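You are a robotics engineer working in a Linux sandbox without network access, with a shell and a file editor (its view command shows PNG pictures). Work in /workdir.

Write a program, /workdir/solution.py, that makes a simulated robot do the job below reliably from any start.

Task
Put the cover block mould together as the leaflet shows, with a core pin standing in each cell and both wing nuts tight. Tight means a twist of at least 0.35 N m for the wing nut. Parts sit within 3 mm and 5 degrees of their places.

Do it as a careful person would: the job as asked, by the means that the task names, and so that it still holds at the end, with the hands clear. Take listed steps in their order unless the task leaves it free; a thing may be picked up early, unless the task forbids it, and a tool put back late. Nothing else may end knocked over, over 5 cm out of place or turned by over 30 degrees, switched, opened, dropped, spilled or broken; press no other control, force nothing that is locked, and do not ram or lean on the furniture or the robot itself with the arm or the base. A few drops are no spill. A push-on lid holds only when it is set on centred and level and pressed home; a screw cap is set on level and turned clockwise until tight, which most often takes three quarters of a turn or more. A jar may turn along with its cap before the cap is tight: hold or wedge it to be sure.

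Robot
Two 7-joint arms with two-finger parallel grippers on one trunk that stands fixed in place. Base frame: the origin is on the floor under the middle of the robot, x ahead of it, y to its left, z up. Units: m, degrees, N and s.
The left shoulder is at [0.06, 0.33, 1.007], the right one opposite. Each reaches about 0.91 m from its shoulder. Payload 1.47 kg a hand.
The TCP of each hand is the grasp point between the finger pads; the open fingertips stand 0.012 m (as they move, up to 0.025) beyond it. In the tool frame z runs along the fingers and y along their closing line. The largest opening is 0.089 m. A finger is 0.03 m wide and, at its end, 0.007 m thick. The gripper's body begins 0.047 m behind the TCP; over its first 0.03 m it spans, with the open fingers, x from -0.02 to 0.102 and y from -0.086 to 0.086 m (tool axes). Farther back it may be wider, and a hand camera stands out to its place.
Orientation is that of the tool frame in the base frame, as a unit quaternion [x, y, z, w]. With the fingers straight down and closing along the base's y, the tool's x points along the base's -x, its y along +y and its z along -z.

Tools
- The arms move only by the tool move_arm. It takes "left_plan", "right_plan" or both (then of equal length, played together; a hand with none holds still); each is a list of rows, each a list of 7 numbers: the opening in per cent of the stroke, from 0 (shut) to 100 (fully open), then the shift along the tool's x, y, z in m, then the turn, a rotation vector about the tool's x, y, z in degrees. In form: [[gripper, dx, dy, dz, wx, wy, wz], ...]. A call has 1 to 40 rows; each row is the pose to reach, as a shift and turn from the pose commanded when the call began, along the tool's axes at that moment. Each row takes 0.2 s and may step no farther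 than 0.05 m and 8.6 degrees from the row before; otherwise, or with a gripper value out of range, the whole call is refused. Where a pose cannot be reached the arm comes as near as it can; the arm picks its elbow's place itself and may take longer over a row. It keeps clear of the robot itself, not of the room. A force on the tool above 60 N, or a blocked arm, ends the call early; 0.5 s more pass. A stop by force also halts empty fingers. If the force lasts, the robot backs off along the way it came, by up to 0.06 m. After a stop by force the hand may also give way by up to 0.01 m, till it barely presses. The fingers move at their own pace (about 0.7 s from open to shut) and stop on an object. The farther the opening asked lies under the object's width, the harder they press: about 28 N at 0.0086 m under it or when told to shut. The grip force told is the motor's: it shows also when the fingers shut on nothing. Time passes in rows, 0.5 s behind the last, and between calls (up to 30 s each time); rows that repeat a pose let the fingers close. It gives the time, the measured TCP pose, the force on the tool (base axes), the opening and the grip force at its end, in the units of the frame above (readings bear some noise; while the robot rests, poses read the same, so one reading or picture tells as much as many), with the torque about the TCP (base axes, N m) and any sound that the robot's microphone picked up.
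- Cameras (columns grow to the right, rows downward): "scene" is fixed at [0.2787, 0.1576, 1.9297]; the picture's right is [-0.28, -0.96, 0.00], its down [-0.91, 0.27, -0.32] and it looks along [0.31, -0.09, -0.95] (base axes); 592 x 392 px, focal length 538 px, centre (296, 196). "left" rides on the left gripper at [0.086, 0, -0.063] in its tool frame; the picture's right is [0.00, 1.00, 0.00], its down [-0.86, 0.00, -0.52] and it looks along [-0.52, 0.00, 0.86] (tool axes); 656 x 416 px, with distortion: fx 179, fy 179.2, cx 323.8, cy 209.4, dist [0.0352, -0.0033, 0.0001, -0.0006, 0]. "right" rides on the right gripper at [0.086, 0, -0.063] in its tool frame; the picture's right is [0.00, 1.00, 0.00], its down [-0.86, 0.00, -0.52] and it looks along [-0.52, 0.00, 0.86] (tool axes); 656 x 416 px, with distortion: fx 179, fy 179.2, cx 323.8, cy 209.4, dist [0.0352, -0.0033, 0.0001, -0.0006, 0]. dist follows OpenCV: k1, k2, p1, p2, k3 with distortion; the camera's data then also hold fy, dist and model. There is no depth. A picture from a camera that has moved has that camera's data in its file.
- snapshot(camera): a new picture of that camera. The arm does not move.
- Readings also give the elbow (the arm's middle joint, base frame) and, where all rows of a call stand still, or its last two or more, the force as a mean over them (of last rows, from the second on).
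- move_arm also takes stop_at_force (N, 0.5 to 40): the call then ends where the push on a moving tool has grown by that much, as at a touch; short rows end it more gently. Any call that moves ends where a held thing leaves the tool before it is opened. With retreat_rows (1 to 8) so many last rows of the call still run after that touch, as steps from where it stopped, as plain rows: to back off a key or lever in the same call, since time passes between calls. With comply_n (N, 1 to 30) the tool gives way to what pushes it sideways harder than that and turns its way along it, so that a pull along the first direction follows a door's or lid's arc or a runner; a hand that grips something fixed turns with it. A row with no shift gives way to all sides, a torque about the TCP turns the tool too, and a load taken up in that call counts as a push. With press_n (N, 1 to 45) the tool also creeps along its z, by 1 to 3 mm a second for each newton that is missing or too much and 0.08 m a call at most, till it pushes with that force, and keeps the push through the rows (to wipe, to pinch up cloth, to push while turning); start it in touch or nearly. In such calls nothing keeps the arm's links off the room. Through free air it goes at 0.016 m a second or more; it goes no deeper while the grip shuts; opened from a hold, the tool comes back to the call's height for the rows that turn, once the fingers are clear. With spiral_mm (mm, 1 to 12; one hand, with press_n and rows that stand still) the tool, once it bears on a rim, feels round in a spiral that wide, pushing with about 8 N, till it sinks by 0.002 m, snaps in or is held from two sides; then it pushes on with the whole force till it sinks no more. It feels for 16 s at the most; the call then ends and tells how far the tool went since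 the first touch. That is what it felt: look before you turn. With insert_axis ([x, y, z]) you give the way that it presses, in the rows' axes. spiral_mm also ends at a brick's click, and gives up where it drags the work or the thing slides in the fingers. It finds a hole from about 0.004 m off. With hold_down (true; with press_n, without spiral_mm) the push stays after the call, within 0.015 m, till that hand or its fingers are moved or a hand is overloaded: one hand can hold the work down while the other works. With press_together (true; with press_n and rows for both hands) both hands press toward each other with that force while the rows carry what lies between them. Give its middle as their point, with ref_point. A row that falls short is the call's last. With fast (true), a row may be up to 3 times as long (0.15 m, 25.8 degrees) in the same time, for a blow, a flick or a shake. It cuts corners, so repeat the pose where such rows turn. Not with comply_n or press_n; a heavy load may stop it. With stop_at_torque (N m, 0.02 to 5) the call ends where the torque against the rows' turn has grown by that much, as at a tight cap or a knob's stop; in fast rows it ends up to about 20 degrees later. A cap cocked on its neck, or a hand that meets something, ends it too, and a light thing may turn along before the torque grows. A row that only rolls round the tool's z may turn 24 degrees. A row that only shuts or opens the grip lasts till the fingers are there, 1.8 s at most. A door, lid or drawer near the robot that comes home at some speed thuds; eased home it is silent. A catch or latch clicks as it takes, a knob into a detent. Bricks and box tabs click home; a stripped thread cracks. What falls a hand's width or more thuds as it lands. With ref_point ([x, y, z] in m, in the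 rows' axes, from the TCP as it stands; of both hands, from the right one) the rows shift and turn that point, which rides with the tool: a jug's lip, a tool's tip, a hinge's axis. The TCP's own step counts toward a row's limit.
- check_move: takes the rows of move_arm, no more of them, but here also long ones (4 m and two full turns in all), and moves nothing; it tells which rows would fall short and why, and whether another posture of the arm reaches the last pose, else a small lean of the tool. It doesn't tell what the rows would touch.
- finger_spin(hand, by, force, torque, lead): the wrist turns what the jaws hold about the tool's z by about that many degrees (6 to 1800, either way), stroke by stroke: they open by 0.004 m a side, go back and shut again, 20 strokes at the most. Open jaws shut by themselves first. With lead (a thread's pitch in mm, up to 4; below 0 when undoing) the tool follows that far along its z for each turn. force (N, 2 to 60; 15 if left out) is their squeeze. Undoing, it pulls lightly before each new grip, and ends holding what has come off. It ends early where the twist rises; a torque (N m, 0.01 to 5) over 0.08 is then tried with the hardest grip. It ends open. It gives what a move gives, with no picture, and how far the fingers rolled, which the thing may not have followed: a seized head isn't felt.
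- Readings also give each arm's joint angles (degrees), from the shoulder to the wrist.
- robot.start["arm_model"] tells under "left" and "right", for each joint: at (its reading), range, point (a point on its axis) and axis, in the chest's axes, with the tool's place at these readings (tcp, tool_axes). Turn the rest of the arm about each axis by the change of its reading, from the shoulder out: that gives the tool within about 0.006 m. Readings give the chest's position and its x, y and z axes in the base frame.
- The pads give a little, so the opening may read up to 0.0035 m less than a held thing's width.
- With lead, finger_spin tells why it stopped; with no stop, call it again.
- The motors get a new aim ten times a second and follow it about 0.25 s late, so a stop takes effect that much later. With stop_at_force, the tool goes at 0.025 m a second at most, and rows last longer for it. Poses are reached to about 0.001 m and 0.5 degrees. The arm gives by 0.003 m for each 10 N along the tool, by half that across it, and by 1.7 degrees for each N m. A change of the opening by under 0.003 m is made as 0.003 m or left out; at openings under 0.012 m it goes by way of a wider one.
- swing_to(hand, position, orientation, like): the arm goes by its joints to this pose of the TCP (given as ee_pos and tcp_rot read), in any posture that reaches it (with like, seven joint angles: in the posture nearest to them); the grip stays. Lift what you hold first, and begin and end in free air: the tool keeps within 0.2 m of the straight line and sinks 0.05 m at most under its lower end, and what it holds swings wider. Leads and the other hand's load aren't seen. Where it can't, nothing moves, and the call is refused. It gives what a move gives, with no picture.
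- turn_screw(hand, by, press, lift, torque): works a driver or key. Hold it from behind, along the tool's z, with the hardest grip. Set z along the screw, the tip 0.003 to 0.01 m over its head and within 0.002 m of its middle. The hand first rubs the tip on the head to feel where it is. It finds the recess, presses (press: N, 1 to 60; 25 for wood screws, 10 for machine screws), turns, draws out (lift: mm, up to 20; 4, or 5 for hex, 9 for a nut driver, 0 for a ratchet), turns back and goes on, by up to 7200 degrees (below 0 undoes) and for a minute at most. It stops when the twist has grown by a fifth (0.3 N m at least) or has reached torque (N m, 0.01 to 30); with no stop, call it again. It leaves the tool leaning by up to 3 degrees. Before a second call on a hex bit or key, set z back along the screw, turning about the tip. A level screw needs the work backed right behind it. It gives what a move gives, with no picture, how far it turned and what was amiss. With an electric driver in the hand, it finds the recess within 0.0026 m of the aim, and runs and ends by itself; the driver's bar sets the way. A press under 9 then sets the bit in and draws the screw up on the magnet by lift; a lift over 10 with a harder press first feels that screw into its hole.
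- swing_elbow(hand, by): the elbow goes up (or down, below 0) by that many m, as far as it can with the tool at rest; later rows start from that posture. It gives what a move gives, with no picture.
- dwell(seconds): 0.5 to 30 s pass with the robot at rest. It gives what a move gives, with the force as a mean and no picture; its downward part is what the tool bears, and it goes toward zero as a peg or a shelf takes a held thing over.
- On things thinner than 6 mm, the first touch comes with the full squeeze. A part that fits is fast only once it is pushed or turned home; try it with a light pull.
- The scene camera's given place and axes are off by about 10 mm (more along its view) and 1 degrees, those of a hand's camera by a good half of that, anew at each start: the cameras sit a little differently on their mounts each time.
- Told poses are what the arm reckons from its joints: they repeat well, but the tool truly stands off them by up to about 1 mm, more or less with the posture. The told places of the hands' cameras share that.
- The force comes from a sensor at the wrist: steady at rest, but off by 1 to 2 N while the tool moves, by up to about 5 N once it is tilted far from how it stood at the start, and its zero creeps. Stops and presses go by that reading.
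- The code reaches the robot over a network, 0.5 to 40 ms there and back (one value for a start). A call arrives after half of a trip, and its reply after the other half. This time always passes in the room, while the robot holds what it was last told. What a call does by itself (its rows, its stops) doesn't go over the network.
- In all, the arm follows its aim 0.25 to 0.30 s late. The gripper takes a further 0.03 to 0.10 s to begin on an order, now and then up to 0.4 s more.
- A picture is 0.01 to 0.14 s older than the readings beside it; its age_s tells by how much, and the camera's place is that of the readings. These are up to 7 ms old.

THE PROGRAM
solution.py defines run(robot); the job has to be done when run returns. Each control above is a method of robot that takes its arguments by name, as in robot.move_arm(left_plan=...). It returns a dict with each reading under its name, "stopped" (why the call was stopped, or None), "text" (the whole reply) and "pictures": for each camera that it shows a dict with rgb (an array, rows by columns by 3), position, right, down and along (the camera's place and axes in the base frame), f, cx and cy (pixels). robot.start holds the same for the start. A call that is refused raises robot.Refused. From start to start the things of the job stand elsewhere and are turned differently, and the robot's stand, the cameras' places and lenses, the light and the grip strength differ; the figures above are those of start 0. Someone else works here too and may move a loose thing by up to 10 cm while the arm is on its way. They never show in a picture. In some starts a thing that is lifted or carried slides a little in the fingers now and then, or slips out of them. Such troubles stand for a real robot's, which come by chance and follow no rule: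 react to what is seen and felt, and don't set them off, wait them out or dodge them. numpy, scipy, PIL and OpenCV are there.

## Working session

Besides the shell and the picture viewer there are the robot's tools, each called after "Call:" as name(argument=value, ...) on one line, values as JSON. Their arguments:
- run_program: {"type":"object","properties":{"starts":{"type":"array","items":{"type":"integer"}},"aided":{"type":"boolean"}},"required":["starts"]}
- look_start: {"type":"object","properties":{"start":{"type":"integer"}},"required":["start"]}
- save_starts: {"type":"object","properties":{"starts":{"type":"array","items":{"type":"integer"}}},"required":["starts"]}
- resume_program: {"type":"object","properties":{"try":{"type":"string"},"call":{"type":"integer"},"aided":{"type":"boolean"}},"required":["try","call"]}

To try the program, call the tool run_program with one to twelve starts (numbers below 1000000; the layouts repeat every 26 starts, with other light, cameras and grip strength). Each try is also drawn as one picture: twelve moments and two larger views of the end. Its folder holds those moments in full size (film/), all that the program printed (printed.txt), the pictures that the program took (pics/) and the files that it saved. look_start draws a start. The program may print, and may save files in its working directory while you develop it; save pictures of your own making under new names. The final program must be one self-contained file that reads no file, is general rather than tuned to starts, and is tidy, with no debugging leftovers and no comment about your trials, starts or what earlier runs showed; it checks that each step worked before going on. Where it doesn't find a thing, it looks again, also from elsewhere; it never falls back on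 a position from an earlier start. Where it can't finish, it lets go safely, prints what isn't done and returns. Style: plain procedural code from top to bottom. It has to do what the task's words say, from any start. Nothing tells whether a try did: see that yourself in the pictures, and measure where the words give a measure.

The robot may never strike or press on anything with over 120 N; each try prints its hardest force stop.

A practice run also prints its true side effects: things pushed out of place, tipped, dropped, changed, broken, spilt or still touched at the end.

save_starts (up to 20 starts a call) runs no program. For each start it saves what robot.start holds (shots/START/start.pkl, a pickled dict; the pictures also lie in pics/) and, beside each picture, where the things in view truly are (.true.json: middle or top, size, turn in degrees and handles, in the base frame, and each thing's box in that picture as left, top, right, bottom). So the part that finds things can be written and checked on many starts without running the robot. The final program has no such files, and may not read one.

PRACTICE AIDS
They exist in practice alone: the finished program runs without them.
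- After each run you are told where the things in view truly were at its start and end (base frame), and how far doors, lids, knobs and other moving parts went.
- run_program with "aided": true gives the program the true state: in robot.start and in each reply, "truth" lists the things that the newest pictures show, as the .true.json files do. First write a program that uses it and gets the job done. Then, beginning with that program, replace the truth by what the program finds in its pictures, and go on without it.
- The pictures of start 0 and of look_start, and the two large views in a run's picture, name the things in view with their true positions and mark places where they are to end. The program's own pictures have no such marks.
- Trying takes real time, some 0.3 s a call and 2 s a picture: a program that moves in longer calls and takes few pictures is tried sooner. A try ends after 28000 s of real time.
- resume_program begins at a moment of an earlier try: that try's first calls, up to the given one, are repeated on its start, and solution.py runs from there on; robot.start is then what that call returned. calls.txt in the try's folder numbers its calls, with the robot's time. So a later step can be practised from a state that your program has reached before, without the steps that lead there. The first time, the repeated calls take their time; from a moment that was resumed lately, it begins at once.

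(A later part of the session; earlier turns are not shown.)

```bash
cd /workdir && cat src/p2_vision.py
```

```text
# ---------------------------------------------------------------- cameras

def make_view(picture, hand, reply):
    axes = np.column_stack([picture["right"], picture["down"], picture["along"]])
    rgb = picture["rgb"].astype(np.float32)
    opponent = np.array([[0.33, 0.33, 0.33], [0.9, -0.9, 0.0], [0.5, 0.5, -1.0]], np.float32)
    view = {"hand": hand, "size": np.array(rgb.shape[1::-1]),
            "told": frame(picture["position"], Rotation.from_matrix(axes).as_rotvec(degrees=True)),
            "focal": np.array([picture["f"], picture.get("fy", picture["f"])]),
            "centre": np.array([picture["cx"], picture["cy"]]) - 0.5,
            "dist": picture.get("dist", np.zeros(5)),
            "contrast": cv2.GaussianBlur(rgb, (0, 0), 0.6) @ opponent.T,
            "log": np.log(cv2.GaussianBlur(rgb, (0, 0), 0.6) + 6.0), "gripper": []}
    if hand in HANDS:
        view["gripper"] = [apply(tool_pose(hand, reply), solid)
                           for solid in gripper_solids(reply[hand + "_finger_gap"])]
    return view


def look(hand):
    return make_view(world["robot"].snapshot(camera=hand)["pictures"][hand], hand, world["reply"])


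def camera_pose(view):
    return view["told"] @ world["mount"][view["hand"]]


def project(view, points):
    """Pixels of points that are given in the camera's frame."""
    flat = points[..., :2] / np.maximum(points[..., 2:], 1e-3)
    x, y = flat[..., 0], flat[..., 1]
    k1, k2, p1, p2 = view["dist"][:4]
    r2 = np.minimum(x * x + y * y, 7.0)
    radial = 1 + k1 * r2 + k2 * r2 * r2 + 2 * np.clip(p1 * y + p2 * x, -0.01, 0.01)
    return np.stack([x * radial + p2 * r2, y * radial + p1 * r2], axis=-1) * view["focal"] + view["centre"]


def pixels_of(view, points):
    return project(view, apply(inverse(camera_pose(view)), points))


def in_picture(view, pixels, border=3):
    return ((pixels >= border) & (pixels <= view["size"] - 1 - border)).all(axis=-1)


def sample(image, pixels):
    count = pixels.size // 2
    rows = np.resize(np.clip(pixels, -9, 9999).astype(np.float32), (count // 256 + 1, 256, 2))
    values = cv2.remap(image, rows, None, cv2.INTER_LINEAR).reshape(-1, *image.shape[2:])
    return values[:count].reshape(pixels.shape[:-1] + image.shape[2:])


def hidden(points, eye, solids):
    """Which points the convex solids, given by their planes, hide from the eye."""
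    result = np.zeros(len(points), bool)
    for planes in solids:
        at_point = points @ planes[:, :3].T + planes[:, 3] + 1e-5
        change = at_point - (planes[:, :3] @ eye + planes[:, 3])
        crossing = at_point / np.where(change == 0, 1e-12, change)
        enter = np.where(change >= 0, crossing, 0).max(axis=1)
        leave = np.where(change < 0, crossing, 1).min(axis=1)
        result |= np.maximum(enter, 0) < np.minimum(leave, 1)
    return result


def unobstructed(view, points, things):
    """Which points of the base frame the view shows past the gripper and the given things."""
    eye = camera_pose(view)[:3, 3]
    covered = np.zeros(view["size"][::-1], np.uint8)
    for solid in view["gripper"]:
        outline = cv2.convexHull(np.int32(pixels_of(view, solid).round()))
        cv2.polylines(cv2.fillConvexPoly(covered, outline, 255), [outline], True, 255, 3)
    pixels = pixels_of(view, points)
    clear = in_picture(view, pixels) & (sample(covered, pixels) == 0)
    rays = unit(points - eye)
    for thing in things:
        shape, back = world["shapes"][thing["kind"]], inverse(thing["pose"])
        near = clear & (np.linalg.norm(np.cross(rays, middle_of(thing) - eye), axis=1) < shape["radius"])
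        clear[near] = ~hidden(apply(back, points[near]), apply(back, eye), shape["planes"])
    return clear


def middle_of(thing):
    return apply(thing["pose"], world["shapes"][thing["kind"]]["middle"])


def things_but(*excluded):
    return [thing for thing in world["things"]
            if thing["pose"] is not None and not any(thing is other for other in excluded)]


# ---------------------------------------------------------------- fitting outlines

def match_edges(view, shape, in_camera, others, reach):
    """Looks up to reach pixels across each visible edge of the shape for an edge in the picture."""
    points, along, first, second = shape["edges"].transpose(1, 0, 2)
    eye = inverse(in_camera)[:3, 3]
    sight = unit(eye - points)
    facing = np.sort([(first * sight).sum(axis=1), (second * sight).sum(axis=1)], axis=0)
    bend = (first * second).sum(axis=1)
    outline = (facing[0] <= 0) & (facing[1] > 0)
    keep = outline | ((facing[0] > 0.25) & ((bend < 0.5) | (bend > 0.99999)))
    keep[keep] = ~hidden(points[keep], eye, shape["planes"])
    keep[keep] = unobstructed(view, apply(camera_pose(view) @ in_camera, points[keep]), others)
    if keep.sum() < 4:
        return None
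    points = points[keep]
    pixels = project(view, apply(in_camera, points))
    tangent = unit(project(view, apply(in_camera, points + 1e-4 * along[keep])) - pixels)
    normal = tangent[:, ::-1] * [1, -1]
    steps = np.arange(-reach - 1.5, reach + 1.6, 0.5)
    across = pixels[:, None] + steps[:, None] * normal[:, None]
    profile = np.mean([sample(view["contrast"], across + k * tangent[:, None]) for k in (-1, 0, 1)], axis=0)
    slope = np.linalg.norm(profile[:, 3:] - profile[:, :-3], axis=2)
    inside = in_picture(view, across, 1)
    slope *= inside[:, 3:] & inside[:, :-3]
    before, here, after = slope[:, :-2], slope[:, 1:-1], slope[:, 2:]
    offsets = steps[1:-4] + 0.75
    merit = np.sqrt(here) * np.exp(-0.7 * (offsets / reach) ** 2) * ((here >= before) & (here > after))
    best = np.arange(len(points)), merit.argmax(axis=1)
    curve = np.minimum(before[best] - 2 * here[best] + after[best], -1e-6)
    offset = offsets[best[1]] + np.clip(0.25 * (before[best] - after[best]) / curve, -0.25, 0.25)
    strength = here[best] * (merit[best] > 0)
    return {"view": view, "points": points, "normal": normal, "target": pixels + offset[:, None] * normal,
            "weight": strength ** 2 / (strength ** 2 + 6.0 ** 2), "outline": outline[keep]}


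def fit_edges(kind, views, place, spread, others, reaches):
    """Adjusts parameters until the shape's edges lie on those of the pictures.

    place(parameters, view) is the shape's pose in that camera, and spread is how far each
    parameter is expected to lie from zero. Also returns the share of the outline that was found.
    """
    spread = np.asarray(spread, float)
    x = np.zeros(len(spread))
    for reach in reaches:
        matches = [match_edges(view, world["shapes"][kind], place(x * spread, view), others, reach)
                   for view in views]
        matches = [match for match in matches if match]
        if not matches:
            return x * spread, 0.0
        strength = np.concatenate([match["weight"] for match in matches])
        error = edge_errors(matches, place, x * spread)
        slopes = np.column_stack([(edge_errors(matches, place, (x + 0.01 * step) * spread) - error) / 0.01
                                  for step in np.eye(len(x))])
        change = np.zeros(len(x))
        for tolerance in np.array([1.0, 0.6, 0.4, 0.25, 0.25, 0.25]) * reach:
            weight = strength / (1 + ((error + slopes @ change) / tolerance) ** 2) / reach
            weighted = slopes.T * weight
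            change = np.linalg.solve(weighted @ slopes + np.eye(len(x)), -weighted @ error - x)
        x += change
    outline = np.concatenate([match["outline"] for match in matches])
    found = (np.abs(error + slopes @ change) < 0.9) & (strength > 0.4)
    return x * spread, (found & outline).sum() / max(outline.sum(), 12)


def edge_errors(matches, place, parameters):
    return np.concatenate([((project(m["view"], apply(place(parameters, m["view"]), m["points"])) - m["target"])
                            * m["normal"]).sum(axis=1) for m in matches])


def fit_pose(kind, pose, views, others, shift, turn, growth=0.0, reaches=(5, 3, 2, 2), axes=np.eye(3)):
    """Refines a pose, given its doubt along (m) and about (degrees) the axes, and in size."""
    middle = frame(world["shapes"][kind]["middle"])
    centred, back = pose @ middle, inverse(middle)

    def adjusted(x):
        return moved(centred, axes @ x[:3], axes @ x[3:6]) @ back @ enlarged(x[6])

    x, support = fit_edges(kind, views, lambda x, view: inverse(camera_pose(view)) @ adjusted(x),
                           [*shift, *turn, growth], others, reaches)
    return adjusted(x), support


def calibrate(kind, views, reaches):
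    """Fits the plate's pose and size together with how the hand cameras sit on their mounts."""
    plate = world["plate"]

    def mount(x, hand):
        return world["mount"][hand] @ frame(*x[5:].reshape(2, 2, 3)[HANDS.index(hand)])

    def place(x, view):
        return inverse(view["told"] @ mount(x, view["hand"])) @ moved(plate["pose"], x[:3], x[3] * UP) @ enlarged(x[4])

    spread = [0.02, 0.02, 0.02, 4.0, 0.06] + 2 * [0.005, 0.005, 0.005, 0.6, 0.6, 0.6]
    x, support = fit_edges(kind, views, place, spread, things_but(plate), reaches)
    world["mount"].update({hand: mount(x, hand) for hand in HANDS})
    world["scale"] *= 1 + x[4]
    build_shapes()
    set_plate(moved(plate["pose"], x[:3], x[3] * UP))
    return support


def set_plate(pose):
    world["plate"]["pose"] = pose
    world["bench"] = raised(pose, -mm(PLATE_THICKNESS))


# ---------------------------------------------------------------- searching by colour

def grid(extent, cell, height=0.0):
    x, y = (cell * np.arange(-round(half / cell), round(half / cell) + 1) for half in extent)
    return np.stack(np.broadcast_arrays(x, y[:, None], height), axis=-1)


def ramp(values, low, high):
    return np.clip((values - low) / (high - low), 0, 1)


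def likeness(view, kind):
    """How much each pixel has the colour of the kind, judged against the bench's wood."""
    if "wood" not in view:
        points = apply(world["bench"], grid(0.9 * BENCH, 0.015, 0.001)).reshape(-1, 3)
        points = points[unobstructed(view, points, things_but())]
        points = points[np.argsort(np.linalg.norm(points - view["told"][:3, 3], axis=1))[:1200]]
        colours = sample(view["log"], pixels_of(view, points)) if len(points) > 30 else view["log"][100]
        warm = np.argsort(colours[:, 0] - colours[:, 2])[len(colours) // 3:]
        view["wood"] = np.median(colours[warm], axis=0)
    r, g, b = (view["log"] - view["wood"]).transpose(2, 0, 1)
    light = (r + g + b) / 3
    green = ramp(g - r + 0.6 * (g - b), 0.15, 0.27) * ramp(g - r, 0.1, 0.2) * ramp(g - b, -0.42, -0.3)
    blue = ramp(b - r, 0.6, 0.9) * ramp(b - g, 0.25, 0.4)
    red = ramp(r - g, 0.38, 0.58)
    brass = ramp(g - b + 0.5 * (r - g), 0.2, 0.45) * ramp(r - g, -0.1, 0.0) * (1 - red)
    plain = (1 - green) * (1 - blue)
    grey = plain * ramp(b - r, 0.08, 0.26) * ramp(light, -1.1, -0.6)
    dark = plain * ramp(b - r, -0.15, 0.1) * ramp(-light, 0.4, 0.8)
    return {"slab": green, "block": blue, "pin": red, "nut": brass, "side": grey, "cube": grey,
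            "divider": dark, "divider pair": dark, "leaflet": grey, "leaflet foot": grey * ramp(light, -0.6, 0.2)}[kind]


def plate_outline(view):
    """The view with nothing in it but the filled outline of its largest green patch."""
    mask = cv2.morphologyEx(np.uint8(likeness(view, "slab") > 0.5), cv2.MORPH_OPEN, np.ones((3, 3)))
    patches = cv2.findContours(mask, cv2.RETR_EXTERNAL, cv2.CHAIN_APPROX_SIMPLE)[0]
    filled = np.zeros_like(view["contrast"])
    if patches:
        cv2.fillConvexPoly(filled, cv2.convexHull(max(patches, key=cv2.contourArea)), (100, 0, 0))
    return dict(view, contrast=cv2.GaussianBlur(filled, (0, 0), 1.0))


def colour_only(view, kind):
    """The view with nothing in it but the kind's colour, and without print or other fine detail."""
    image = cv2.morphologyEx(likeness(view, kind), cv2.MORPH_CLOSE, np.ones((5, 5)))
    return dict(view, contrast=cv2.merge([60 * cv2.GaussianBlur(image, (0, 0), 1.0)] * 3))


def likeness_at(views, images, points, others):
    """What the views that show the points say of their colour; near and steep views count most."""
    flat = points.reshape(-1, 3)
    total, weights = np.zeros(len(flat)), np.full(len(flat), 0.05)
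    for view, image in zip(views, images):
        seen = np.linalg.norm(flat - view["told"][:3, 3], axis=1) < 0.004 * view["focal"][0]
        seen[seen] = unobstructed(view, flat[seen], others)
        rays = flat[seen] - view["told"][:3, 3]
        weight = view["focal"][0] / 179 * np.abs(rays[:, 2]) / np.linalg.norm(rays, axis=1) ** 3
        total[seen] += weight * sample(image, pixels_of(view, flat[seen]))
        weights[seen] += weight
    return np.float32(total / weights).reshape(points.shape[:-1])


def search(kind, views, centre, extent, rests, others, cell=0.003, sweep=180):
    """Yields (score, pose), best first, of where the shape is full of its colour and has none round it.

    The rests are the ways in which it may stand on the centre's frame; headings up to sweep are tried.
    """
    shape = world["shapes"][kind]
    images = [likeness(view, kind) for view in views]
    places = grid(extent, cell)
    best, choice, poses = np.zeros(places.shape[:2]), np.zeros(places.shape[:2], int), []
    for rest in rests:
        corners = apply(rest, shape["corners"])
        radius = np.linalg.norm(corners[:, :2], axis=1).max()
        heights = corners[:, 2].min() + np.ptp(corners[:, 2]) * np.array([0.3, 0.8, 0.97])
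        layers = [likeness_at(views, images, apply(centre, places + z * UP), others) for z in heights]
        window = np.array([grid([radius + 4 * cell] * 2, cell, z) for z in heights])
        for heading in np.arange(-sweep, sweep, np.clip(round(140 * cell / radius), 4, 15)):
            pose = frame(turn=heading * UP) @ rest
            outside = distance_to(shape, apply(inverse(pose), window)) / cell
            inner, outer = ramp(-outside, -0.3, 0.1), (outside > 0.5) & (outside < 4)
            kernels = np.float32(inner / inner.sum() - outer / outer.sum())
            score = sum(cv2.filter2D(layer, -1, kernel, borderType=cv2.BORDER_REPLICATE)
                        for layer, kernel in zip(layers, kernels))
            choice[score > best] = len(poses)
            best = np.maximum(best, score)
            poses.append(pose)
    peaks = np.argwhere((best == cv2.dilate(best, np.ones((7, 7)))) & (best > 0.08))
    for row, column in sorted(peaks, key=lambda peak: -best[tuple(peak)])[:15]:
        yield best[row, column], centre @ frame(places[row, column]) @ poses[choice[row, column]]


def grooves_seen(pose, views, others):
    """How plainly a side's grooves and bores show dark where this pose has them."""
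    hollows = [(28, 11, z) for z in range(8, 36, 4)] + 2 * [(28, 9, 40), (56, -5, 40)]
    hollows = np.vstack([hollows, np.multiply(hollows, [-1, 1, 1])])
    points = mm([hollows, hollows + [10, 0, 0], hollows - [10, 0, 0]])
    total = 0.0
    for view in views:
        sight = apply(inverse(pose), view["told"][:3, 3]) - points[0]
        facing = np.where(hollows[:, 2] == 40, sight[:, 2], sight[:, 1]) / np.linalg.norm(sight, axis=1) ** 2
        hollow, *flanks = sample(view["log"], pixels_of(view, apply(pose, points))).mean(axis=-1)
        darker = np.clip(np.minimum(*flanks) - hollow, -0.1, 0.4) - 0.1
        total += (darker * np.maximum(facing - 0.7, 0))[unobstructed(view, apply(pose, points[0]), others)].sum()
    return total


def grooved_way_round(pose, views, others):
    return max(pose, pose @ frame(turn=180 * UP), key=lambda option: grooves_seen(option, views, others))


def clearance(shape, pose, things, enough=0.03):
    """The least distance between a shape and the things, up to what is enough."""
    least = enough
    for thing in things:
        other = world["shapes"].get(thing["kind"]) or hand_shape(round(1000 * STROKE))
        relative = inverse(thing["pose"]) @ pose
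        for a, b, between in ((shape, other, relative), (other, shape, inverse(relative))):
            if np.linalg.norm(apply(between, a["middle"]) - b["middle"]) < a["radius"] + b["radius"] + enough:
                points = apply(between, a["points"])
                points = points[(np.abs(points - b["middle"]) < b["half"] + max(least, 0)).all(axis=1)]
                least = distance_to(b, points).min(initial=least)
    return least


def overlaps(shape, pose, things):
    """Whether much of the shape lies within one of the things."""
    return any(np.mean(distance_to(world["shapes"][thing["kind"]], apply(inverse(thing["pose"]) @ pose, shape["inner"])) < 0) > 0.2
               for thing in things)


def best_views(views, point, count=8):
    showing = [view for view in views if unobstructed(view, point[None], [])[0]]
    return sorted(showing, key=lambda view: np.linalg.norm(view["told"][:3, 3] - point))[:count]


def detect(kind, views, centre, extent, rests, others):
    """The things of a kind that both colour and outline show, the most convincing first."""
    shape, found, things = world["shapes"][kind], [], []
    screens = [thing for thing in others if thing["kind"] == "leaflet"]
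    for score, rough in search(kind, views, centre, extent, rests, screens):
        if score < 0.15 or overlaps(shape, rough, others):
            continue
        near = best_views(views, apply(rough, shape["middle"]))
        for shift in ((0, 0, 0), (0.007, 0, 0), (-0.007, 0, 0), (0, 0.007, 0), (0, -0.007, 0)):
            pose, support = fit_pose(kind, moved(rough, shift), near, others, (0.004, 0.004, 0.0003), (0, 0, 6))
            if support > (0.3 if kind == "pin" else 0.48) and score * support > 0.15:
                found.append((score * support ** 2, pose))
            if support > 0.6:
                break
    for _, pose in sorted(found, key=lambda entry: -entry[0]):
        if clearance(shape, pose, things) > -0.001 and not overlaps(shape, pose, things + others):
            things.append({"kind": kind, "pose": grooved_way_round(pose, views, others) if kind == "side" else pose})
    return things


def detect_leaflet(views):
    found = []
    for score, foot in search("leaflet foot", views, world["bench"] @ frame((0, 0.2, 0)), (0.35, 0.13),
                              [np.eye(4)], [], cell=0.005, sweep=32):
        pose = foot @ frame(mm((0, 84, 0)))
        for pictures, reaches in (([colour_only(view, "leaflet") for view in views], (14, 10, 6)), (views, (6, 4, 2))):
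            pose, support = fit_pose("leaflet", pose, pictures, [], (0.02, 0.01, 0), (0, 0, 3), 0.05, reaches)
        found.append((score * support, {"kind": "leaflet", "pose": pose}))
    return [thing for quality, thing in sorted(found, key=lambda entry: -entry[0])[:1] if quality > 0.05]


def colour_share(kind, pose, views, others):
    """How much of what the views show of a pose has the kind's colour."""
    points = apply(pose, world["shapes"][kind]["inner"])
    colours = np.concatenate([sample(likeness(view, kind), pixels_of(view, points))[unobstructed(view, points, others)]
                              for view in views])
    return colours.sum() / max(len(colours), 1)


def recognise(part, pose, views, shift, turn, axes=np.eye(3)):
    """The part's pose near the given one, or None if the views do not show it there."""
    kind, others = part["kind"], things_but(part)
    pose, support = fit_pose(kind, pose, views, others, shift, turn, reaches=(8, 5, 3, 2, 2), axes=axes)
    colour = colour_share(kind, pose, views, others)
    log("   recognise", kind, support, colour, pose)  # dev
    return pose if support > (0.35 if colour > 0.3 else 0.65) else None
```

```bash
cd /workdir && cat src/p3_motion.py src/p4_survey.py
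```

```text
# ---------------------------------------------------------------- moving

def call(control, hand, aim, arguments):
    """Moves a hand and keeps track of the part in it; returns why the move was stopped, or None."""
    world["reply"] = getattr(world["robot"], control)(**arguments)
    stopped, part = world["reply"]["stopped"], world["held"]
    world["aim"][hand] = tool_pose(hand) if stopped or "press_n" in arguments else aim
    if part:
        part["pose"] = tool_pose(part["hand"]) @ part["in hand"]
        if "left the tool" in (stopped or "") or not holds_width(part["hand"], part["width"]):
            world["held"] = None
            lose(part, "slipped out of the fingers")
    return stopped


def lose(part, why):
    part["last seen"], part["pose"] = part["pose"], None
    raise RuntimeError(f"a {part['kind']} {why}")


def holds_width(hand, width):
    return abs(world["reply"][hand + "_finger_gap"] - width) < 0.003


def tool_pose(hand, reply=None):
    reply = reply or world["reply"]
    turn = Rotation.from_quat(reply[hand + "_tcp_rot"]).as_rotvec(degrees=True)
    return frame(reply[hand + "_ee_pos"], turn)


def tool_frame(position, heading, lean=(0, 0, 0)):
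    """Fingers down with the camera toward the heading, then turned by the lean."""
    return frame(position, lean) @ frame(turn=(0, 0, heading)) @ frame(turn=(180, 0, 0))


def lean_of(pose):
    return np.degrees(np.arccos(np.clip(-pose[2, 2], -1, 1)))


def heading_and_lean(pose):
    lean = unit(np.cross(-UP, pose[:3, 2])) * angle_between(-UP, pose[:3, 2])
    return bearing((frame(turn=-lean) @ pose)[:3, 0]), lean


def stretch_and_roll(hand, pose):
    """The distance from shoulder to wrist, and about how far the last joint is turned."""
    out = (pose[:3, 3] - SHOULDER[hand]) @ pose[:3, :3]
    return np.hypot(np.hypot(*out[:2]) - WRIST_ASIDE, out[2] - WRIST_BEHIND), bearing(out)


def within_reach(hand, pose):
    stretch, roll = stretch_and_roll(hand, pose)
    return STRETCH_RANGE[0] < stretch < STRETCH_RANGE[1] and abs(roll) < ROLL_LIMIT


def poses_between(hand, start, end, step=0.04):
    """A straight way that turns the hand round the side on which its last joint has room."""
    (heading, lean), (end_heading, end_lean) = heading_and_lean(start), heading_and_lean(end)
    turn = stretch_and_roll(hand, end)[1] - stretch_and_roll(hand, start)[1]
    turn += wrap(end_heading - heading - turn)
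    if abs(turn) > 345:
        turn = wrap(turn)
    shift = end[:3, 3] - start[:3, 3]
    count = int(max(np.linalg.norm(shift) / step, (abs(turn) + np.linalg.norm(end_lean - lean)) / 8)) + 1
    return [tool_frame(start[:3, 3] + share * shift, heading + share * turn, lean + share * (end_lean - lean))
            for share in np.arange(1, count + 1) / count]


def follow(hand, poses, **options):
    opening = float(np.clip(100 * world["opening"][hand] / STROKE, 0, 100))
    for first in range(0, len(poses), 30):
        batch = poses[first:first + 30]
        steps = [inverse(world["aim"][hand]) @ pose for pose in batch]
        rows = [[opening, *step[:3, 3].tolist(), *turn_of(step).tolist()] for step in steps]
        stopped = call("move_arm", hand, batch[-1], {hand + "_plan": rows, **options})
        if stopped:
            return stopped
    return None


def move_straight(hand, pose, step=0.015, **options):
    return follow(hand, poses_between(hand, world["aim"][hand], pose, step) + 2 * [pose], **options)


def viewpoint(hand, target, roll, height, outward=0, sideways=0):
    """A pose that has the target in clear sight; the hand leans outward as far as its reach demands."""
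    out = unit((target - SHOULDER[hand]) * [1, 1, 0])
    for extra in range(0, 200, 5):
        lean = min(outward + extra, 30)
        pose = tool_frame((0, 0, 0), bearing(out) + roll, lean * np.cross(out, UP) + sideways * out)
        camera, sight = apply(pose, [CAMERA_AT, CLEAR_SIGHT])
        distance = (height + max(camera[2], 0)) / -sight[2]
        pose = moved(pose, target - distance * sight - camera - 0.003 * (outward + extra - lean) * out)
        if stretch_and_roll(hand, pose)[0] < STRETCH_RANGE[1] - 0.02:
            break
    return pose


def upright_posture(hand, pose):
    """About the joint angles that reach the pose with the elbow straight up."""
    stretch, roll = stretch_and_roll(hand, pose)
    aside = pose[:3, :3] @ [np.cos(np.radians(roll)), np.sin(np.radians(roll)), 0]
    wrist = pose[:3, 3] - WRIST_BEHIND * pose[:3, 2] - WRIST_ASIDE * aside - SHOULDER[hand]
    at_shoulder, at_elbow = (np.degrees(np.arccos(np.clip((a * a + b * b - c * c) / (2 * a * b), -1, 1)))
                             for a, b, c in ((UPPER_ARM, stretch, FOREARM), (UPPER_ARM, FOREARM, stretch)))
    lift, bend = angle_between(UP, wrist) - at_shoulder - 10.2, 202.9 - at_elbow
    forearm = frame(turn=(0, 0, bearing(wrist))) @ frame(turn=(0, lift + bend, 0))
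    fingers = pose[:3, 2] @ forearm[:3, :3]
    roll = bearing(forearm[:3, 2] @ pose[:3, :3])
    mirror = 1 if hand == "left" else -1
    return [float(angle) for angle in (-mirror * bearing(wrist), lift, 0, bend, -mirror * bearing(fingers),
                                       angle_between(UP, fingers), mirror * roll)]


def swing(hand, pose):
    orientation = Rotation.from_matrix(pose[:3, :3]).as_quat().tolist()
    return call("swing_to", hand, pose, {"hand": hand, "position": pose[:3, 3].tolist(),
                                         "orientation": orientation, "like": upright_posture(hand, pose)})


def set_opening(hand, gap):
    world["opening"][hand] = min(gap, STROKE)
    follow(hand, [world["aim"][hand]])


def other_hand(hand):
    return HANDS[1 - HANDS.index(hand)]


def parked(hand, roll=0):
    place = SHOULDER[hand] * [0, 1.09, 0] + [0.30, 0, 1.07]
    return tool_frame(place, bearing(place - SHOULDER[hand]) + roll)


def obstacles(things, idle_hand):
    return things + [{"kind": "walls", "pose": world["bench"]}, {"kind": "hand", "pose": idle_hand}]


def room_on_way(hand, poses, enough):
    """The least distance of the hand, and of the part in it, from everything else."""
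    part = world["held"]
    things = obstacles(things_but(part), tool_pose(other_hand(hand)))
    shape = hand_shape(round(1000 * world["reply"][hand + "_finger_gap"]))
    for pose in poses:
        enough = clearance(shape, pose, things, enough)
        if part:
            enough = clearance(world["shapes"][part["kind"]], pose @ part["in hand"], things, enough)
    return enough


def drawn_back(hand, pose, height, pull):
    """The pose lifted to at least a height and drawn toward the shoulder, farther if the reach demands."""
    inward = unit((SHOULDER[hand] - pose[:3, 3]) * [1, 1, 0])
    spare = (SHOULDER[hand] - pose[:3, 3]) @ inward - 0.3
    pose = moved(pose, max(height - pose[2, 3], 0) * UP + np.clip(spare, 0, pull) * inward)
    while stretch_and_roll(hand, pose)[0] > STRETCH_RANGE[1]:
        pose = moved(pose, 0.002 * inward)
    return pose


def clear_way(hand, end):
    """The legs of the lowest way to a pose that keeps clear of everything known."""
    start = world["aim"][hand]
    low, high = sorted((start[2, 3], end[2, 3]))
    heights = [low] + [min(high + lift, world["bench"][2, 3] + 0.42) for lift in (0, 0.03, 0.06, 0.1, 0.16, 0.26)]
    for wanted in (0.025, 0.012):
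        needed = room_on_way(hand, [start, end], wanted) - 0.002
        for pull, height in sorted(product((0, 0.05, 0.12, 0.22), heights), key=sum):
            corners = [start, drawn_back(hand, start, height, pull), drawn_back(hand, end, height, pull), end]
            legs = [poses_between(hand, a, b, 0.015) for a, b in zip(corners, corners[1:]) if not np.allclose(a, b)]
            if all(room_on_way(hand, [pose], wanted) >= needed for leg in legs for pose in leg):
                return legs
    raise RuntimeError(f"the {hand} hand has no clear way")


def travel(hand, end):
    for leg in clear_way(hand, drawn_back(hand, end, 0, 0)):
        for stage in np.array_split(leg, len(leg) // 13 + 1):
            if swing(hand, stage[-1]):
                raise RuntimeError(f"the {hand} hand was stopped on its way")


def park(hand):
    """Draws a hand back to its shoulder, out of the other's way."""
    if np.linalg.norm((tool_pose(hand) - parked(hand))[:3, 3]) > 0.02:
        rolls = (np.clip(stretch_and_roll(hand, tool_pose(hand))[1], -100, 100), 0, 90, -90)
        travel(hand, max((parked(hand, roll) for roll in rolls), key=lambda pose: room_on_way(hand, [pose], 0.03)))


def lower(hand, pose, force):
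    """Goes slowly to a pose, or until a touch; returns how far above the pose the hand ended."""
    move_straight(hand, pose, 0.004, stop_at_force=force)
    return tool_pose(hand)[2, 3] - pose[2, 3]


def rise(hand, height):
    move_straight(hand, drawn_back(hand, raised(world["aim"][hand], height), 0, 0))

# ---------------------------------------------------------------- finding the things

def look_at(hand, target, roll, height, outward=0, sideways=0):
    """A list with a view of the target, from higher up if need be; empty if the hand cannot get there.

    Roll and sideways lean are given for the left hand and mirrored for the right one.
    """
    mirror = 1 if hand == "left" else -1
    park(other_hand(hand))
    if world["opening"][hand] < STROKE:
        set_opening(hand, STROKE)
    for extra in (0, 0.05, 0.1, 0.15):
        pose = viewpoint(hand, target, mirror * roll, height + extra, outward, mirror * sideways)
        if within_reach(hand, pose) and room_on_way(hand, [pose], 0.03) >= 0.03:
            try:
                travel(hand, pose)
            except (RuntimeError, world["robot"].Refused):
                continue
            return [look(hand)]
    return []


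def look_over_bench(hand, turn=0):
    """Views of the half of the bench on the hand's side."""
    mirror = -1 if hand == "left" else 1
    spots = ((0.14, 0.10, 120), (0.10, -0.18, 100), (0.38, -0.15, 80), (0.28, 0, 140), (0.38, 0.12, 100))
    return [view for x, y, roll in spots
            for view in look_at(hand, apply(world["plate"]["pose"], (mirror * x, y, 0)), roll - turn, 0.22)]


def look_closely(pose):
    """Views of a spot on the bench from three sides."""
    target = np.append(pose[:2, 3], world["plate"]["pose"][2, 3])
    hand = min(HANDS, key=lambda hand: np.linalg.norm(target - SHOULDER[hand]))
    return [view for roll in (130, 20, -100) for view in look_at(hand, target, roll, 0.16)]


def find_plate(views):
    """Places the plate roughly, from views that are not calibrated yet."""
    world.update(scale=1.0, mount={name: np.eye(4) for name in HANDS + ("scene",)},
                 bench=frame((0.65, 0, 0.74), (0, 0, -90)))
    world["plate"]["pose"] = None
    build_shapes()
    for hand in HANDS:
        park(hand)
    views.append(look("scene"))
    levels = [frame((0, 0, z)) for z in (-0.005, 0.015, 0.035)]
    for score, pose in search("slab", views, world["bench"], BENCH + 0.1, levels, [], cell=0.008):
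        set_plate(pose if pose[1, 0] < 0 else moved(pose, turn=180 * UP))
        return score > 0.3
    return False


def survey():
    """Calibrates the hand cameras on the plate, and returns their views of the whole bench."""
    start = world["robot"].start
    first_views = [make_view(picture, name, start) for name, picture in start["pictures"].items()]
    angles = ((-135, 0.20, 0, 0), (-90, 0.14, 25, 0), (-35, 0.14, 5, -20),
              (20, 0.15, 20, 0), (80, 0.12, 0, 0), (135, 0.16, 10, 15))
    for attempt in range(3):
        if not find_plate(first_views):
            world["plate"]["pose"] = None
            for hand in HANDS:
                first_views += look_at(hand, SHOULDER[hand] * [0, 0.4, 0] + [0.6, 0, 0.75], 130 - 60 * attempt, 0.3)
            continue
        plate_views, bench_views = [], []
        for hand in HANDS:
            plate_views += [view for angle in angles for view in look_at(hand, world["plate"]["pose"][:3, 3], *angle)]
            bench_views += look_over_bench(hand)
        calibrate("slab", [plate_outline(view) for view in plate_views], (40, 30, 20, 12, 8, 5, 3))
        calibrate("plate", plate_views, (3, 3, 2, 1.5))
        support = calibrate("plate", plate_views + bench_views, (2, 1.5))
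        log("calibrated", support, world["scale"], world["plate"]["pose"])  # dev
        if support > 0.55:
            return plate_views + bench_views
        first_views += plate_views
    raise RuntimeError("the base plate was not found")


def parts_of(kind):
    return [thing for thing in world["things"] if thing["kind"] == kind]


def level_on_bench(position, heading):
    return frame([*position[:2], world["bench"][2, 3]], heading * UP)


def resting(kind, turn):
    """The pose of a part that is turned like this and touches the ground under the origin."""
    shape, pose = world["shapes"][kind], frame(turn=turn)
    return moved(pose, -np.append(apply(pose, shape["middle"])[:2], apply(pose, shape["corners"])[:, 2].min()))


def rests_of(kind):
    """The ways in which a part may rest on the bench: as it was laid out, then fallen over."""
    racked = [frame(mm((0, 0, RACK_FLOOR)))] if kind in ("divider", "pin") else []
    standing = [] if kind == "pin" else [np.eye(4)]
    return racked + standing + [resting(kind, turn) for turn in FALLEN[kind]]


def take_stock(kind, views, centre, extent, rests):
    """Gives the parts of a kind whose place is unknown the places that the views show."""
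    lost = [part for part in parts_of(kind) if part["pose"] is None]
    for part, found in zip(lost, detect(kind, views, centre, extent, rests, things_but()) if lost else []):
        part["pose"] = found["pose"]
        log("   found", kind, part["pose"])  # dev


def find_dividers(views):
    for pair in detect("divider pair", views, world["bench"], 0.92 * BENCH, [np.eye(4)], things_but())[:1]:
        world["things"].append({"kind": "divider rack", "pose": pair["pose"]})
        for divider, x in zip(parts_of("divider"), (-RACK_SLOT_X, RACK_SLOT_X)):
            divider["pose"] = pair["pose"] @ frame(mm((x, 0, RACK_FLOOR)))
            log("   found", "divider", divider["pose"])  # dev


def add_pin_rack():
    feet = np.array([pin["pose"][:3, 3] for pin in parts_of("pin") if pin["pose"] is not None])
    if len(feet) == len(PLACES["pin"]):
        row = np.linalg.svd(feet - feet.mean(axis=0))[2][0]
        world["things"].append({"kind": "pin rack", "pose": level_on_bench(feet.mean(axis=0), bearing(row))})


def find_things(views):
    world["things"] += detect_leaflet(views)
    world["things"] += [{"kind": kind, "pose": None, "last seen": None, "place": None}
                        for kind, places in PLACES.items() for _ in places]
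    for kind in ("block", "side", "nut", "pin"):
        take_stock(kind, views, world["bench"], 0.92 * BENCH, rests_of(kind)[:1])
    add_pin_rack()
    find_dividers(views)
    world["things"] += detect("cube", views, world["bench"], 0.92 * BENCH, [np.eye(4)], things_but())[:3]


def find_again(part):
    """Looks for a part where it was last seen, then all over the bench, then closely at what is most like it."""
    kind = part["kind"]

    def look_near(pose):
        if part["pose"] is None:
            take_stock(kind, look_closely(pose), level_on_bench(pose[:3, 3], 0), (0.24, 0.24), rests_of(kind))

    if part["last seen"] is not None:
        look_near(part["last seen"])
    for turn in (0, 200):
        if part["pose"] is None:
            views = [view for hand in HANDS for view in look_over_bench(hand, turn)]
            take_stock(kind, views, world["bench"], 0.95 * BENCH, rests_of(kind))
            likely = [pose for _, pose in search(kind, views, world["bench"], 0.95 * BENCH, rests_of(kind), things_but())]
            for pose in likely[:2]:
                look_near(pose)
    if part["pose"] is None:
        raise RuntimeError(f"a {kind} was not found")
```

```bash
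cd /workdir && cat src/p5_plan.py src/p6_job.py
```

```text
# ---------------------------------------------------------------- choosing hand and grip

def lowest_point(grasp, gap):
    """How high the hand's lowest corner is over the bench."""
    return apply(grasp, hand_shape(round(1000 * gap))["corners"])[:, 2].min() - world["bench"][2, 3]


def off_the_bench(grasp, width, point, beyond):
    """The grasp with the pads slid up until they clear the bench, or None if they then miss the point held."""
    too_low = max(min((point[2] - world["bench"][2, 3]) / 4, 0.003) - lowest_point(grasp, width), 0)
    aside = np.clip(2 * too_low * grasp[2, 0], -0.011, 0.011)
    back = max(too_low - aside * grasp[2, 0], 0) / -grasp[2, 2]
    return grasp @ frame((aside, 0, -back)) if back < beyond + 0.001 else None


def grips(part):
    """Yields the ways to take a part, each with the tool's pose on the bench and in the part's frame.

    A grip may be askew: the closing pads then turn the part square to them, about the point held.
    """
    for number, (heading, width, point, beyond) in enumerate(HOLDS[part["kind"]]):
        self_squaring = part["kind"] in ("side", "block", "nut") and width != WING_SPAN
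        skews = [(0, 0, 0)] + self_squaring * [(0, 0, -20), (0, 0, 20), (-10, 0, 0), (10, 0, 0)]
        for flip, pitch, skew in product((0, 180), np.arange(-180, 180, 7.5), skews):
            square = tool_frame(mm(point), heading + flip)
            pitched = frame(turn=(0, pitch, 0)) @ frame((0, 0, mm(beyond) - fingertip(mm(width))))
            ideal = part["pose"] @ square @ frame(turn=skew) @ pitched
            if abs(ideal[2, 1]) > 0.3 or lean_of(ideal) > LEAN_LIMIT:
                continue
            squared = ideal @ inverse(square @ pitched)
            grasp = off_the_bench(ideal, mm(width), apply(part["pose"], mm(point)), mm(beyond))
            for slack in () if grasp is None else (0.010, 0.005):
                yield {"grasp": grasp, "squared": squared, "on part": inverse(squared) @ grasp, "width": mm(width),
                       "gap": min(mm(width) + 2 * slack + 0.0007 * np.abs(skew).max(), STROKE),
                       "straight": number == 0 and pitch == 0,
                       "cost": 50 * any(skew) + 1500 * np.linalg.norm(grasp - ideal)
                       + 25 * (number > 0 and part["kind"] != "pin")}


def strain(hand, pose, height):
    """What it costs to lean, roll and stretch for a pose; infinite if the way down to it is out of reach."""
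    above = raised(pose, height)
    if lean_of(pose) > LEAN_LIMIT or not (within_reach(hand, pose) and within_reach(hand, above)):
        return np.inf
    stretch, roll = stretch_and_roll(hand, above)
    return lean_of(pose) + abs(roll) / 30 + 20 * stretch + 800 * max(stretch - 0.63, 0)


def crowding(shape, pose, height, things):
    """What it costs to bring a shape straight down to a pose, close by other things."""
    room = 0.009
    for above in np.arange(0, height + 0.01, 0.02):
        room = clearance(shape, raised(pose, above), things, room)
        if room < 0.0025:
            return np.inf
    return 8000 * (0.009 - room)


def plan_move(part, ways, targets, height, others):
    """The cheapest of the ways (hand, grip) to carry the part to one of the target poses, or None."""
    options = [(grip["cost"] + strain(hand, grip["grasp"], HOVER) + strain(hand, target @ grip["on part"], height),
                number, target) for number, (hand, grip) in enumerate(ways) for target in targets]
    best, least, taking = None, np.inf, {}
    for cost, number, target in sorted(options, key=lambda option: option[0]):
        if cost >= least:
            break
        hand, grip = ways[number]
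        things = obstacles(others, parked(other_hand(hand)))
        if number not in taking:
            taking[number] = crowding(hand_shape(round(1000 * grip["gap"])), grip["grasp"], HOVER, things + [part])
        cost += taking[number]
        if cost < least:
            cost += crowding(hand_shape(round(1000 * release_gap(grip["width"]))), target @ grip["on part"], height, things)
        if cost < least:
            best, least = {"hand": hand, "grip": grip, "target": target, "cost": cost}, cost
    return best


def release_gap(width):
    return width + 0.012


def ways_to_take(part, others):
    shape = world["shapes"][part["kind"]]
    room = clearance(shape, part["pose"], others, 0.003) - 0.001
    ways = [(hand, grip) for grip in grips(part) for hand in HANDS if strain(hand, grip["grasp"], HOVER) < np.inf]
    return [(hand, grip) for hand, grip in ways if clearance(shape, grip["squared"], others, 0.003) > room]


def place_pose(place):
    return world["plate"]["pose"] @ frame(mm(place[:3]), place[3] * UP)


def plan_fitting(part, place, others):
    """A move straight to the part's place in the mould. A nut has to be held by its wing tips, from above."""
    kind = part["kind"]
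    ways = [(hand, grip) for hand, grip in ways_to_take(part, others) if kind != "nut" or grip["straight"]]
    targets = [place_pose(place) @ frame(turn=turn * UP) for turn in range(0, 360, 30 if kind == "nut" else SYMMETRY[kind])]
    return plan_move(part, ways, targets, mm(ENTRY[kind]) + 0.015, others)


def free_spots(shape, near, others):
    """Yields, for spots on the bench from the nearest outward, the upright poses there with room all round."""
    spots = apply(world["bench"], grid(BENCH - 0.15, 0.04)).reshape(-1, 3)
    stretch = np.array([np.linalg.norm((spots - SHOULDER[hand])[:, :2], axis=1) for hand in HANDS]).min(axis=0)
    detour = sum(np.linalg.norm(spots - point, axis=1) for point in near) + 3 * np.maximum(stretch - 0.58, 0)
    for spot in spots[np.argsort(detour)]:
        poses = [frame(spot, heading * UP) for heading in range(0, 360, 30)]
        poses = [pose for pose in poses if clearance(shape, pose, others, 0.05) > 0.04]
        if poses:
            yield poses


def plan_stopover(part, place, others):
    """A move to a free spot on the bench from which the part can then be fitted, by either hand."""
    ways, goal = ways_to_take(part, others), place_pose(place)[:3, 3]
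    fitter = min(HANDS, key=lambda hand: np.linalg.norm(goal - SHOULDER[hand]))
    spots = (poses for poses in free_spots(world["shapes"][part["kind"]], [part["pose"][:3, 3], goal], others)
             if np.linalg.norm(poses[0][:2, 3] - SHOULDER[fitter][:2]) < 0.66)
    for poses in islice(spots, 80 if ways else 0):
        move = plan_move(part, ways, poses, HOVER, others)
        onward = move and plan_fitting(dict(part, pose=move["target"]), place, others)
        if onward and onward["cost"] < 90:
            return move
    return None

# ---------------------------------------------------------------- handling the parts

def take(part, hand, grip):
    """Looks whether the part is still in its place, grips it and lifts it."""
    park(other_hand(hand))
    set_opening(hand, grip["gap"])
    travel(hand, raised(grip["grasp"], HOVER))
    planned = part["pose"]
    seen = recognise(part, planned, [look(hand)], (0.003, 0.003, 0), (0, 0, 0 if part["kind"] == "pin" else 4))
    if seen is None:
        lose(part, "is no longer where it was")
    part["pose"] = seen
    grasp = seen @ inverse(planned) @ grip["grasp"]
    move_straight(hand, raised(grasp, HOVER - 0.01))
    if lower(hand, grasp, 8) > 0.004:
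        lose(part, "could not be reached")
    set_opening(hand, 0)
    if not holds_width(hand, grip["width"]):
        set_opening(hand, grip["gap"])
        lose(part, "was not gripped")
    miss = apply(inverse(tool_pose(hand)), grasp[:3, 3]) * [1, 0, 1]
    part.update({"hand": hand, "width": grip["width"], "in hand": frame(miss) @ inverse(grip["on part"])})
    world["held"] = part
    rise(hand, HOVER)


def check_grip(part, view):
    """Measures how the part sits between the pads, in which it may have slid."""
    tool = tool_pose(part["hand"])
    seen = recognise(part, part["pose"], [view], (0.003, 0.0003, 0.003), (0.3, 4, 0.3), tool[:3, :3])
    if seen is not None:
        log("   in hand change", np.round((inverse(tool) @ seen - part["in hand"])[:3, 3] * 1000, 1), turn_of(inverse(tool) @ seen @ inverse(part["in hand"])).round(1))  # dev
        part["pose"], part["in hand"] = seen, inverse(tool) @ seen


def carrying(part, pose, height=0.0):
    """The tool's pose that has the held part at a height over a pose."""
    return raised(pose, height) @ inverse(part["in hand"])


def release(part):
    world["held"] = None
    set_opening(part["hand"], release_gap(part["width"]))


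def set_down(part, pose):
    hand = part["hand"]
    travel(hand, carrying(part, pose, 0.04))
    check_grip(part, look(hand))
    move_straight(hand, carrying(part, pose, 0.025))
    lower(hand, carrying(part, pose, -0.004), 5)
    release(part)
    part["pose"] = pose
    rise(hand, HOVER)


def aim(part, target):
    """Brings the held part over its place; returns that place as the hand's own camera sees it from there."""
    hand, plate, entry = part["hand"], world["plate"], mm(ENTRY[part["kind"]])
    move_straight(hand, carrying(part, target, entry + 0.015))
    view = look(hand)
    check_grip(part, view)
    seen, support = fit_pose("plate", plate["pose"], [view], things_but(plate), (0.001, 0.001, 0), (0, 0, 0.3), reaches=(3, 2))
    log("   plate", support, np.round((seen @ inverse(plate["pose"]) @ target - target)[:3, 3] * 1000, 1), turn_of(seen @ inverse(plate["pose"])).round(2))  # dev
    target = seen @ inverse(plate["pose"]) @ target
    move_straight(hand, carrying(part, target, entry + 0.006))
    return target


def insert(part, target):
    """Lowers the held part into its place, feeling for the way in where it meets a rim."""
    hand, entry = part["hand"], mm(ENTRY[part["kind"]])
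    travel(hand, carrying(part, target, world["plate"]["pose"][2, 3] + OVER_MOULD - target[2, 3]))
    for _ in range(4):
        seen = aim(part, target)
        home = carrying(part, seen, -0.003)
        short = lower(hand, home, 10)
        log("   short", round(short * 1000 - 3, 1))  # dev
        if short > 0.0065:
            short = lower(hand, home, 16)
            log("   short again", round(short * 1000 - 3, 1))  # dev
        if short > 0.0065:
            follow(hand, [world["aim"][hand]] * 3, press_n=10, spiral_mm=4, insert_axis=(-UP @ home[:3, :3]).tolist())
            short = lower(hand, raised(tool_pose(hand), home[2, 3] - tool_pose(hand)[2, 3]), 8)
            log("   short after spiral", round(short * 1000 - 3, 1))  # dev
        if short < 0.0065:
            release(part)
            part["pose"] = target
            rise(hand, HOVER)
            return
        rise(hand, entry + 0.018 - short)
    raise RuntimeError(f"a {part['kind']} did not go in")


def twist(hand, axis, angle, step, lead=0.0, **options):
    """Turns the hand clockwise about an upright axis, and lets it sink by lead for each full turn."""
    count = int(np.ceil(abs(angle) / step))
    start = frame(-axis) @ world["aim"][hand]
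    return follow(hand, [frame(axis - lead * turn / 360 * UP, -turn * UP) @ start
                         for turn in angle * np.arange(1, count + 1) / count], **options)


def start_thread(nut, stud, heading):
    """Sets the held nut on the stud and gives it a half turn, until a light pull shows that it has caught."""
    hand, entry = nut["hand"], mm(ENTRY["nut"])
    target = frame(stud, bearing((tool_frame(stud, heading) @ nut["in hand"])[:3, 0]) * UP)
    for _ in range(4):
        travel(hand, carrying(nut, target, entry + 0.03))
        seen = aim(nut, target)
        short = lower(hand, carrying(nut, seen, entry - 0.008), 5)
        log("   nut short", round(short * 1000 - 8, 1))  # dev
        if twist(hand, seen[:3, 3], 179, 8, mm(THREAD_PITCH) + 0.001, stop_at_torque=0.25):
            twist(hand, seen[:3, 3], -((heading - heading_and_lean(tool_pose(hand))[0]) % 360), 8, mm(THREAD_PITCH))
        elif move_straight(hand, raised(world["aim"][hand], 0.005), 0.001, stop_at_force=4):
            return seen[:3, 3]
        rise(hand, 0.02)
    raise RuntimeError("a nut did not catch on its stud")


def half_turn(hand, axis, snug):
    """Turns the nut on by a half turn, in small steps once it is snug; returns the twist that it then takes."""
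    end, twists = heading_and_lean(world["aim"][hand])[0] - 179, [0.0, 0.0, 0.0]
    if snug or twist(hand, axis, 179, 12, mm(THREAD_PITCH), stop_at_torque=SNUG_TWIST):
        while wrap(heading_and_lean(world["aim"][hand])[0] - end) > 1 and np.median(twists[-3:]) < TIGHT_TWIST:
            twist(hand, axis, 3, 3)
            twists.append(world["reply"][hand + "_moment"][2])
        log("   twists", np.round(twists[3:], 2))  # dev
    return np.median(twists[-3:])


def screw_on(nut, place):
    """Starts the held nut and turns it tight. That is done by its hub, where the pads' edges drive the wings."""
    hand, stud = nut["hand"], place_pose(place)[:3, 3]
    heading = bearing(stud - SHOULDER[hand]) + 45
    axis = start_thread(nut, stud, heading + 90)
    release(nut)
    torque = 0.0
    for stroke in range(24):
        height = mm(4 + max(9 - stroke * THREAD_PITCH / 2, 0)) + fingertip(mm(HUB_WIDTH))
        twist(hand, axis, -min((heading - heading_and_lean(world["aim"][hand])[0]) % 360, 179), 22.5)
        move_straight(hand, tool_frame(axis + height * UP, heading))
        set_opening(hand, 0)
        on_stud = holds_width(hand, mm(HUB_WIDTH))
        if on_stud:
            torque = half_turn(hand, axis, torque > SNUG_TWIST)
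        release(nut)
        nut["pose"] = frame(stud, (heading_and_lean(tool_pose(hand))[0] + 20) * UP)
        if not on_stud or torque >= TIGHT_TWIST:
            break
    log("   strokes", stroke + 2)  # dev
    rise(hand, HOVER)
    if torque < TIGHT_TWIST:
        lose(nut, "did not come tight")


def sits_in_place(part, views):
    seen = recognise(part, part["pose"], views, (0.002, 0.002, 0.002), (2, 2, 0 if part["kind"] == "pin" else 2))
    if seen is None:
        return False
    off = inverse(part["pose"]) @ seen
    log("   sits", (off[:3, 3] * 1000).round(1), turn_of(off).round(1))  # dev
    return np.linalg.norm(off[:3, 3]) < 0.003 and np.linalg.norm(turn_of(off)) < 5


def recover():
    """Gets the hands up and free after a setback; what they still hold is laid on a free spot."""
    for hand in HANDS:
        if tool_pose(hand)[2, 3] < world["bench"][2, 3] + 0.13:
            rise(hand, HOVER)
        part = world["held"]
        if part and part["hand"] == hand:
            spots = free_spots(world["shapes"][part["kind"]], [part["pose"][:3, 3]], things_but(part))
            poses = (pose for poses in spots for pose in poses if strain(hand, carrying(part, pose), HOVER) < np.inf)
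            for pose in islice(poses, 1):
                set_down(part, pose)


def work_on(kind, places):
    """Fits one loose part of a kind, or else moves it to where it can be fitted from."""
    loose = [part for part in parts_of(kind) if part["place"] is None]
    for part in loose:
        if part["pose"] is None:
            find_again(part)
    distances = [[np.sum((place_pose(place) - part["pose"])[:3, 3] ** 2) for part in loose] for place in places]
    part, place = loose[linear_sum_assignment(distances)[1][0]], places[0]
    move = plan_fitting(part, place, things_but(part))
    stopover = None if move and move["cost"] < 130 else plan_stopover(part, place, things_but(part))
    log("PLAN", kind, place, *[m and (m["hand"], round(m["cost"]), round(m["grip"]["gap"], 3), heading_and_lean(m["grip"]["grasp"])[1].round(), m["target"][:3, 3].round(3)) for m in (move, stopover)])  # dev
    if stopover:
        take(part, stopover["hand"], stopover["grip"])
        set_down(part, stopover["target"])
        return
    if not move:
        lose(part, "lies where it cannot be gripped")
    take(part, move["hand"], move["grip"])
    if kind == "nut":
        screw_on(part, place)
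    else:
        insert(part, move["target"])
    log("SITS", sits_in_place(part, [look(move["hand"])]))  # dev
    part["place"] = place


def open_places(kind):
    return [place for place in PLACES[kind] if place not in [part["place"] for part in parts_of(kind)]]


def fit_all(kind):
    for _ in range(3 * len(PLACES[kind])):
        try:
            work_on(kind, open_places(kind))
        except (RuntimeError, world["robot"].Refused) as setback:
            print("Setback:", setback)
            recover()
        if not open_places(kind):
            return
    raise RuntimeError(f"too many setbacks with the {kind}s")


def run(robot):
    plate = {"kind": "plate", "pose": None}
    world.update(robot=robot, reply=robot.start, held=None, plate=plate, things=[plate],
                 opening={hand: STROKE for hand in HANDS}, aim={hand: tool_pose(hand, robot.start) for hand in HANDS})
    try:
        find_things(survey())
        for kind in PLACES:
            fit_all(kind)
    except (RuntimeError, robot.Refused) as failure:
        print("Stopped:", failure)
    for hand in HANDS:
        park(hand)
    undone = [f"{len(open_places(kind))} x {kind}" for kind in PLACES if open_places(kind)]
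    print("Not fitted: " + ", ".join(undone) if undone else "The mould is put together.")
```

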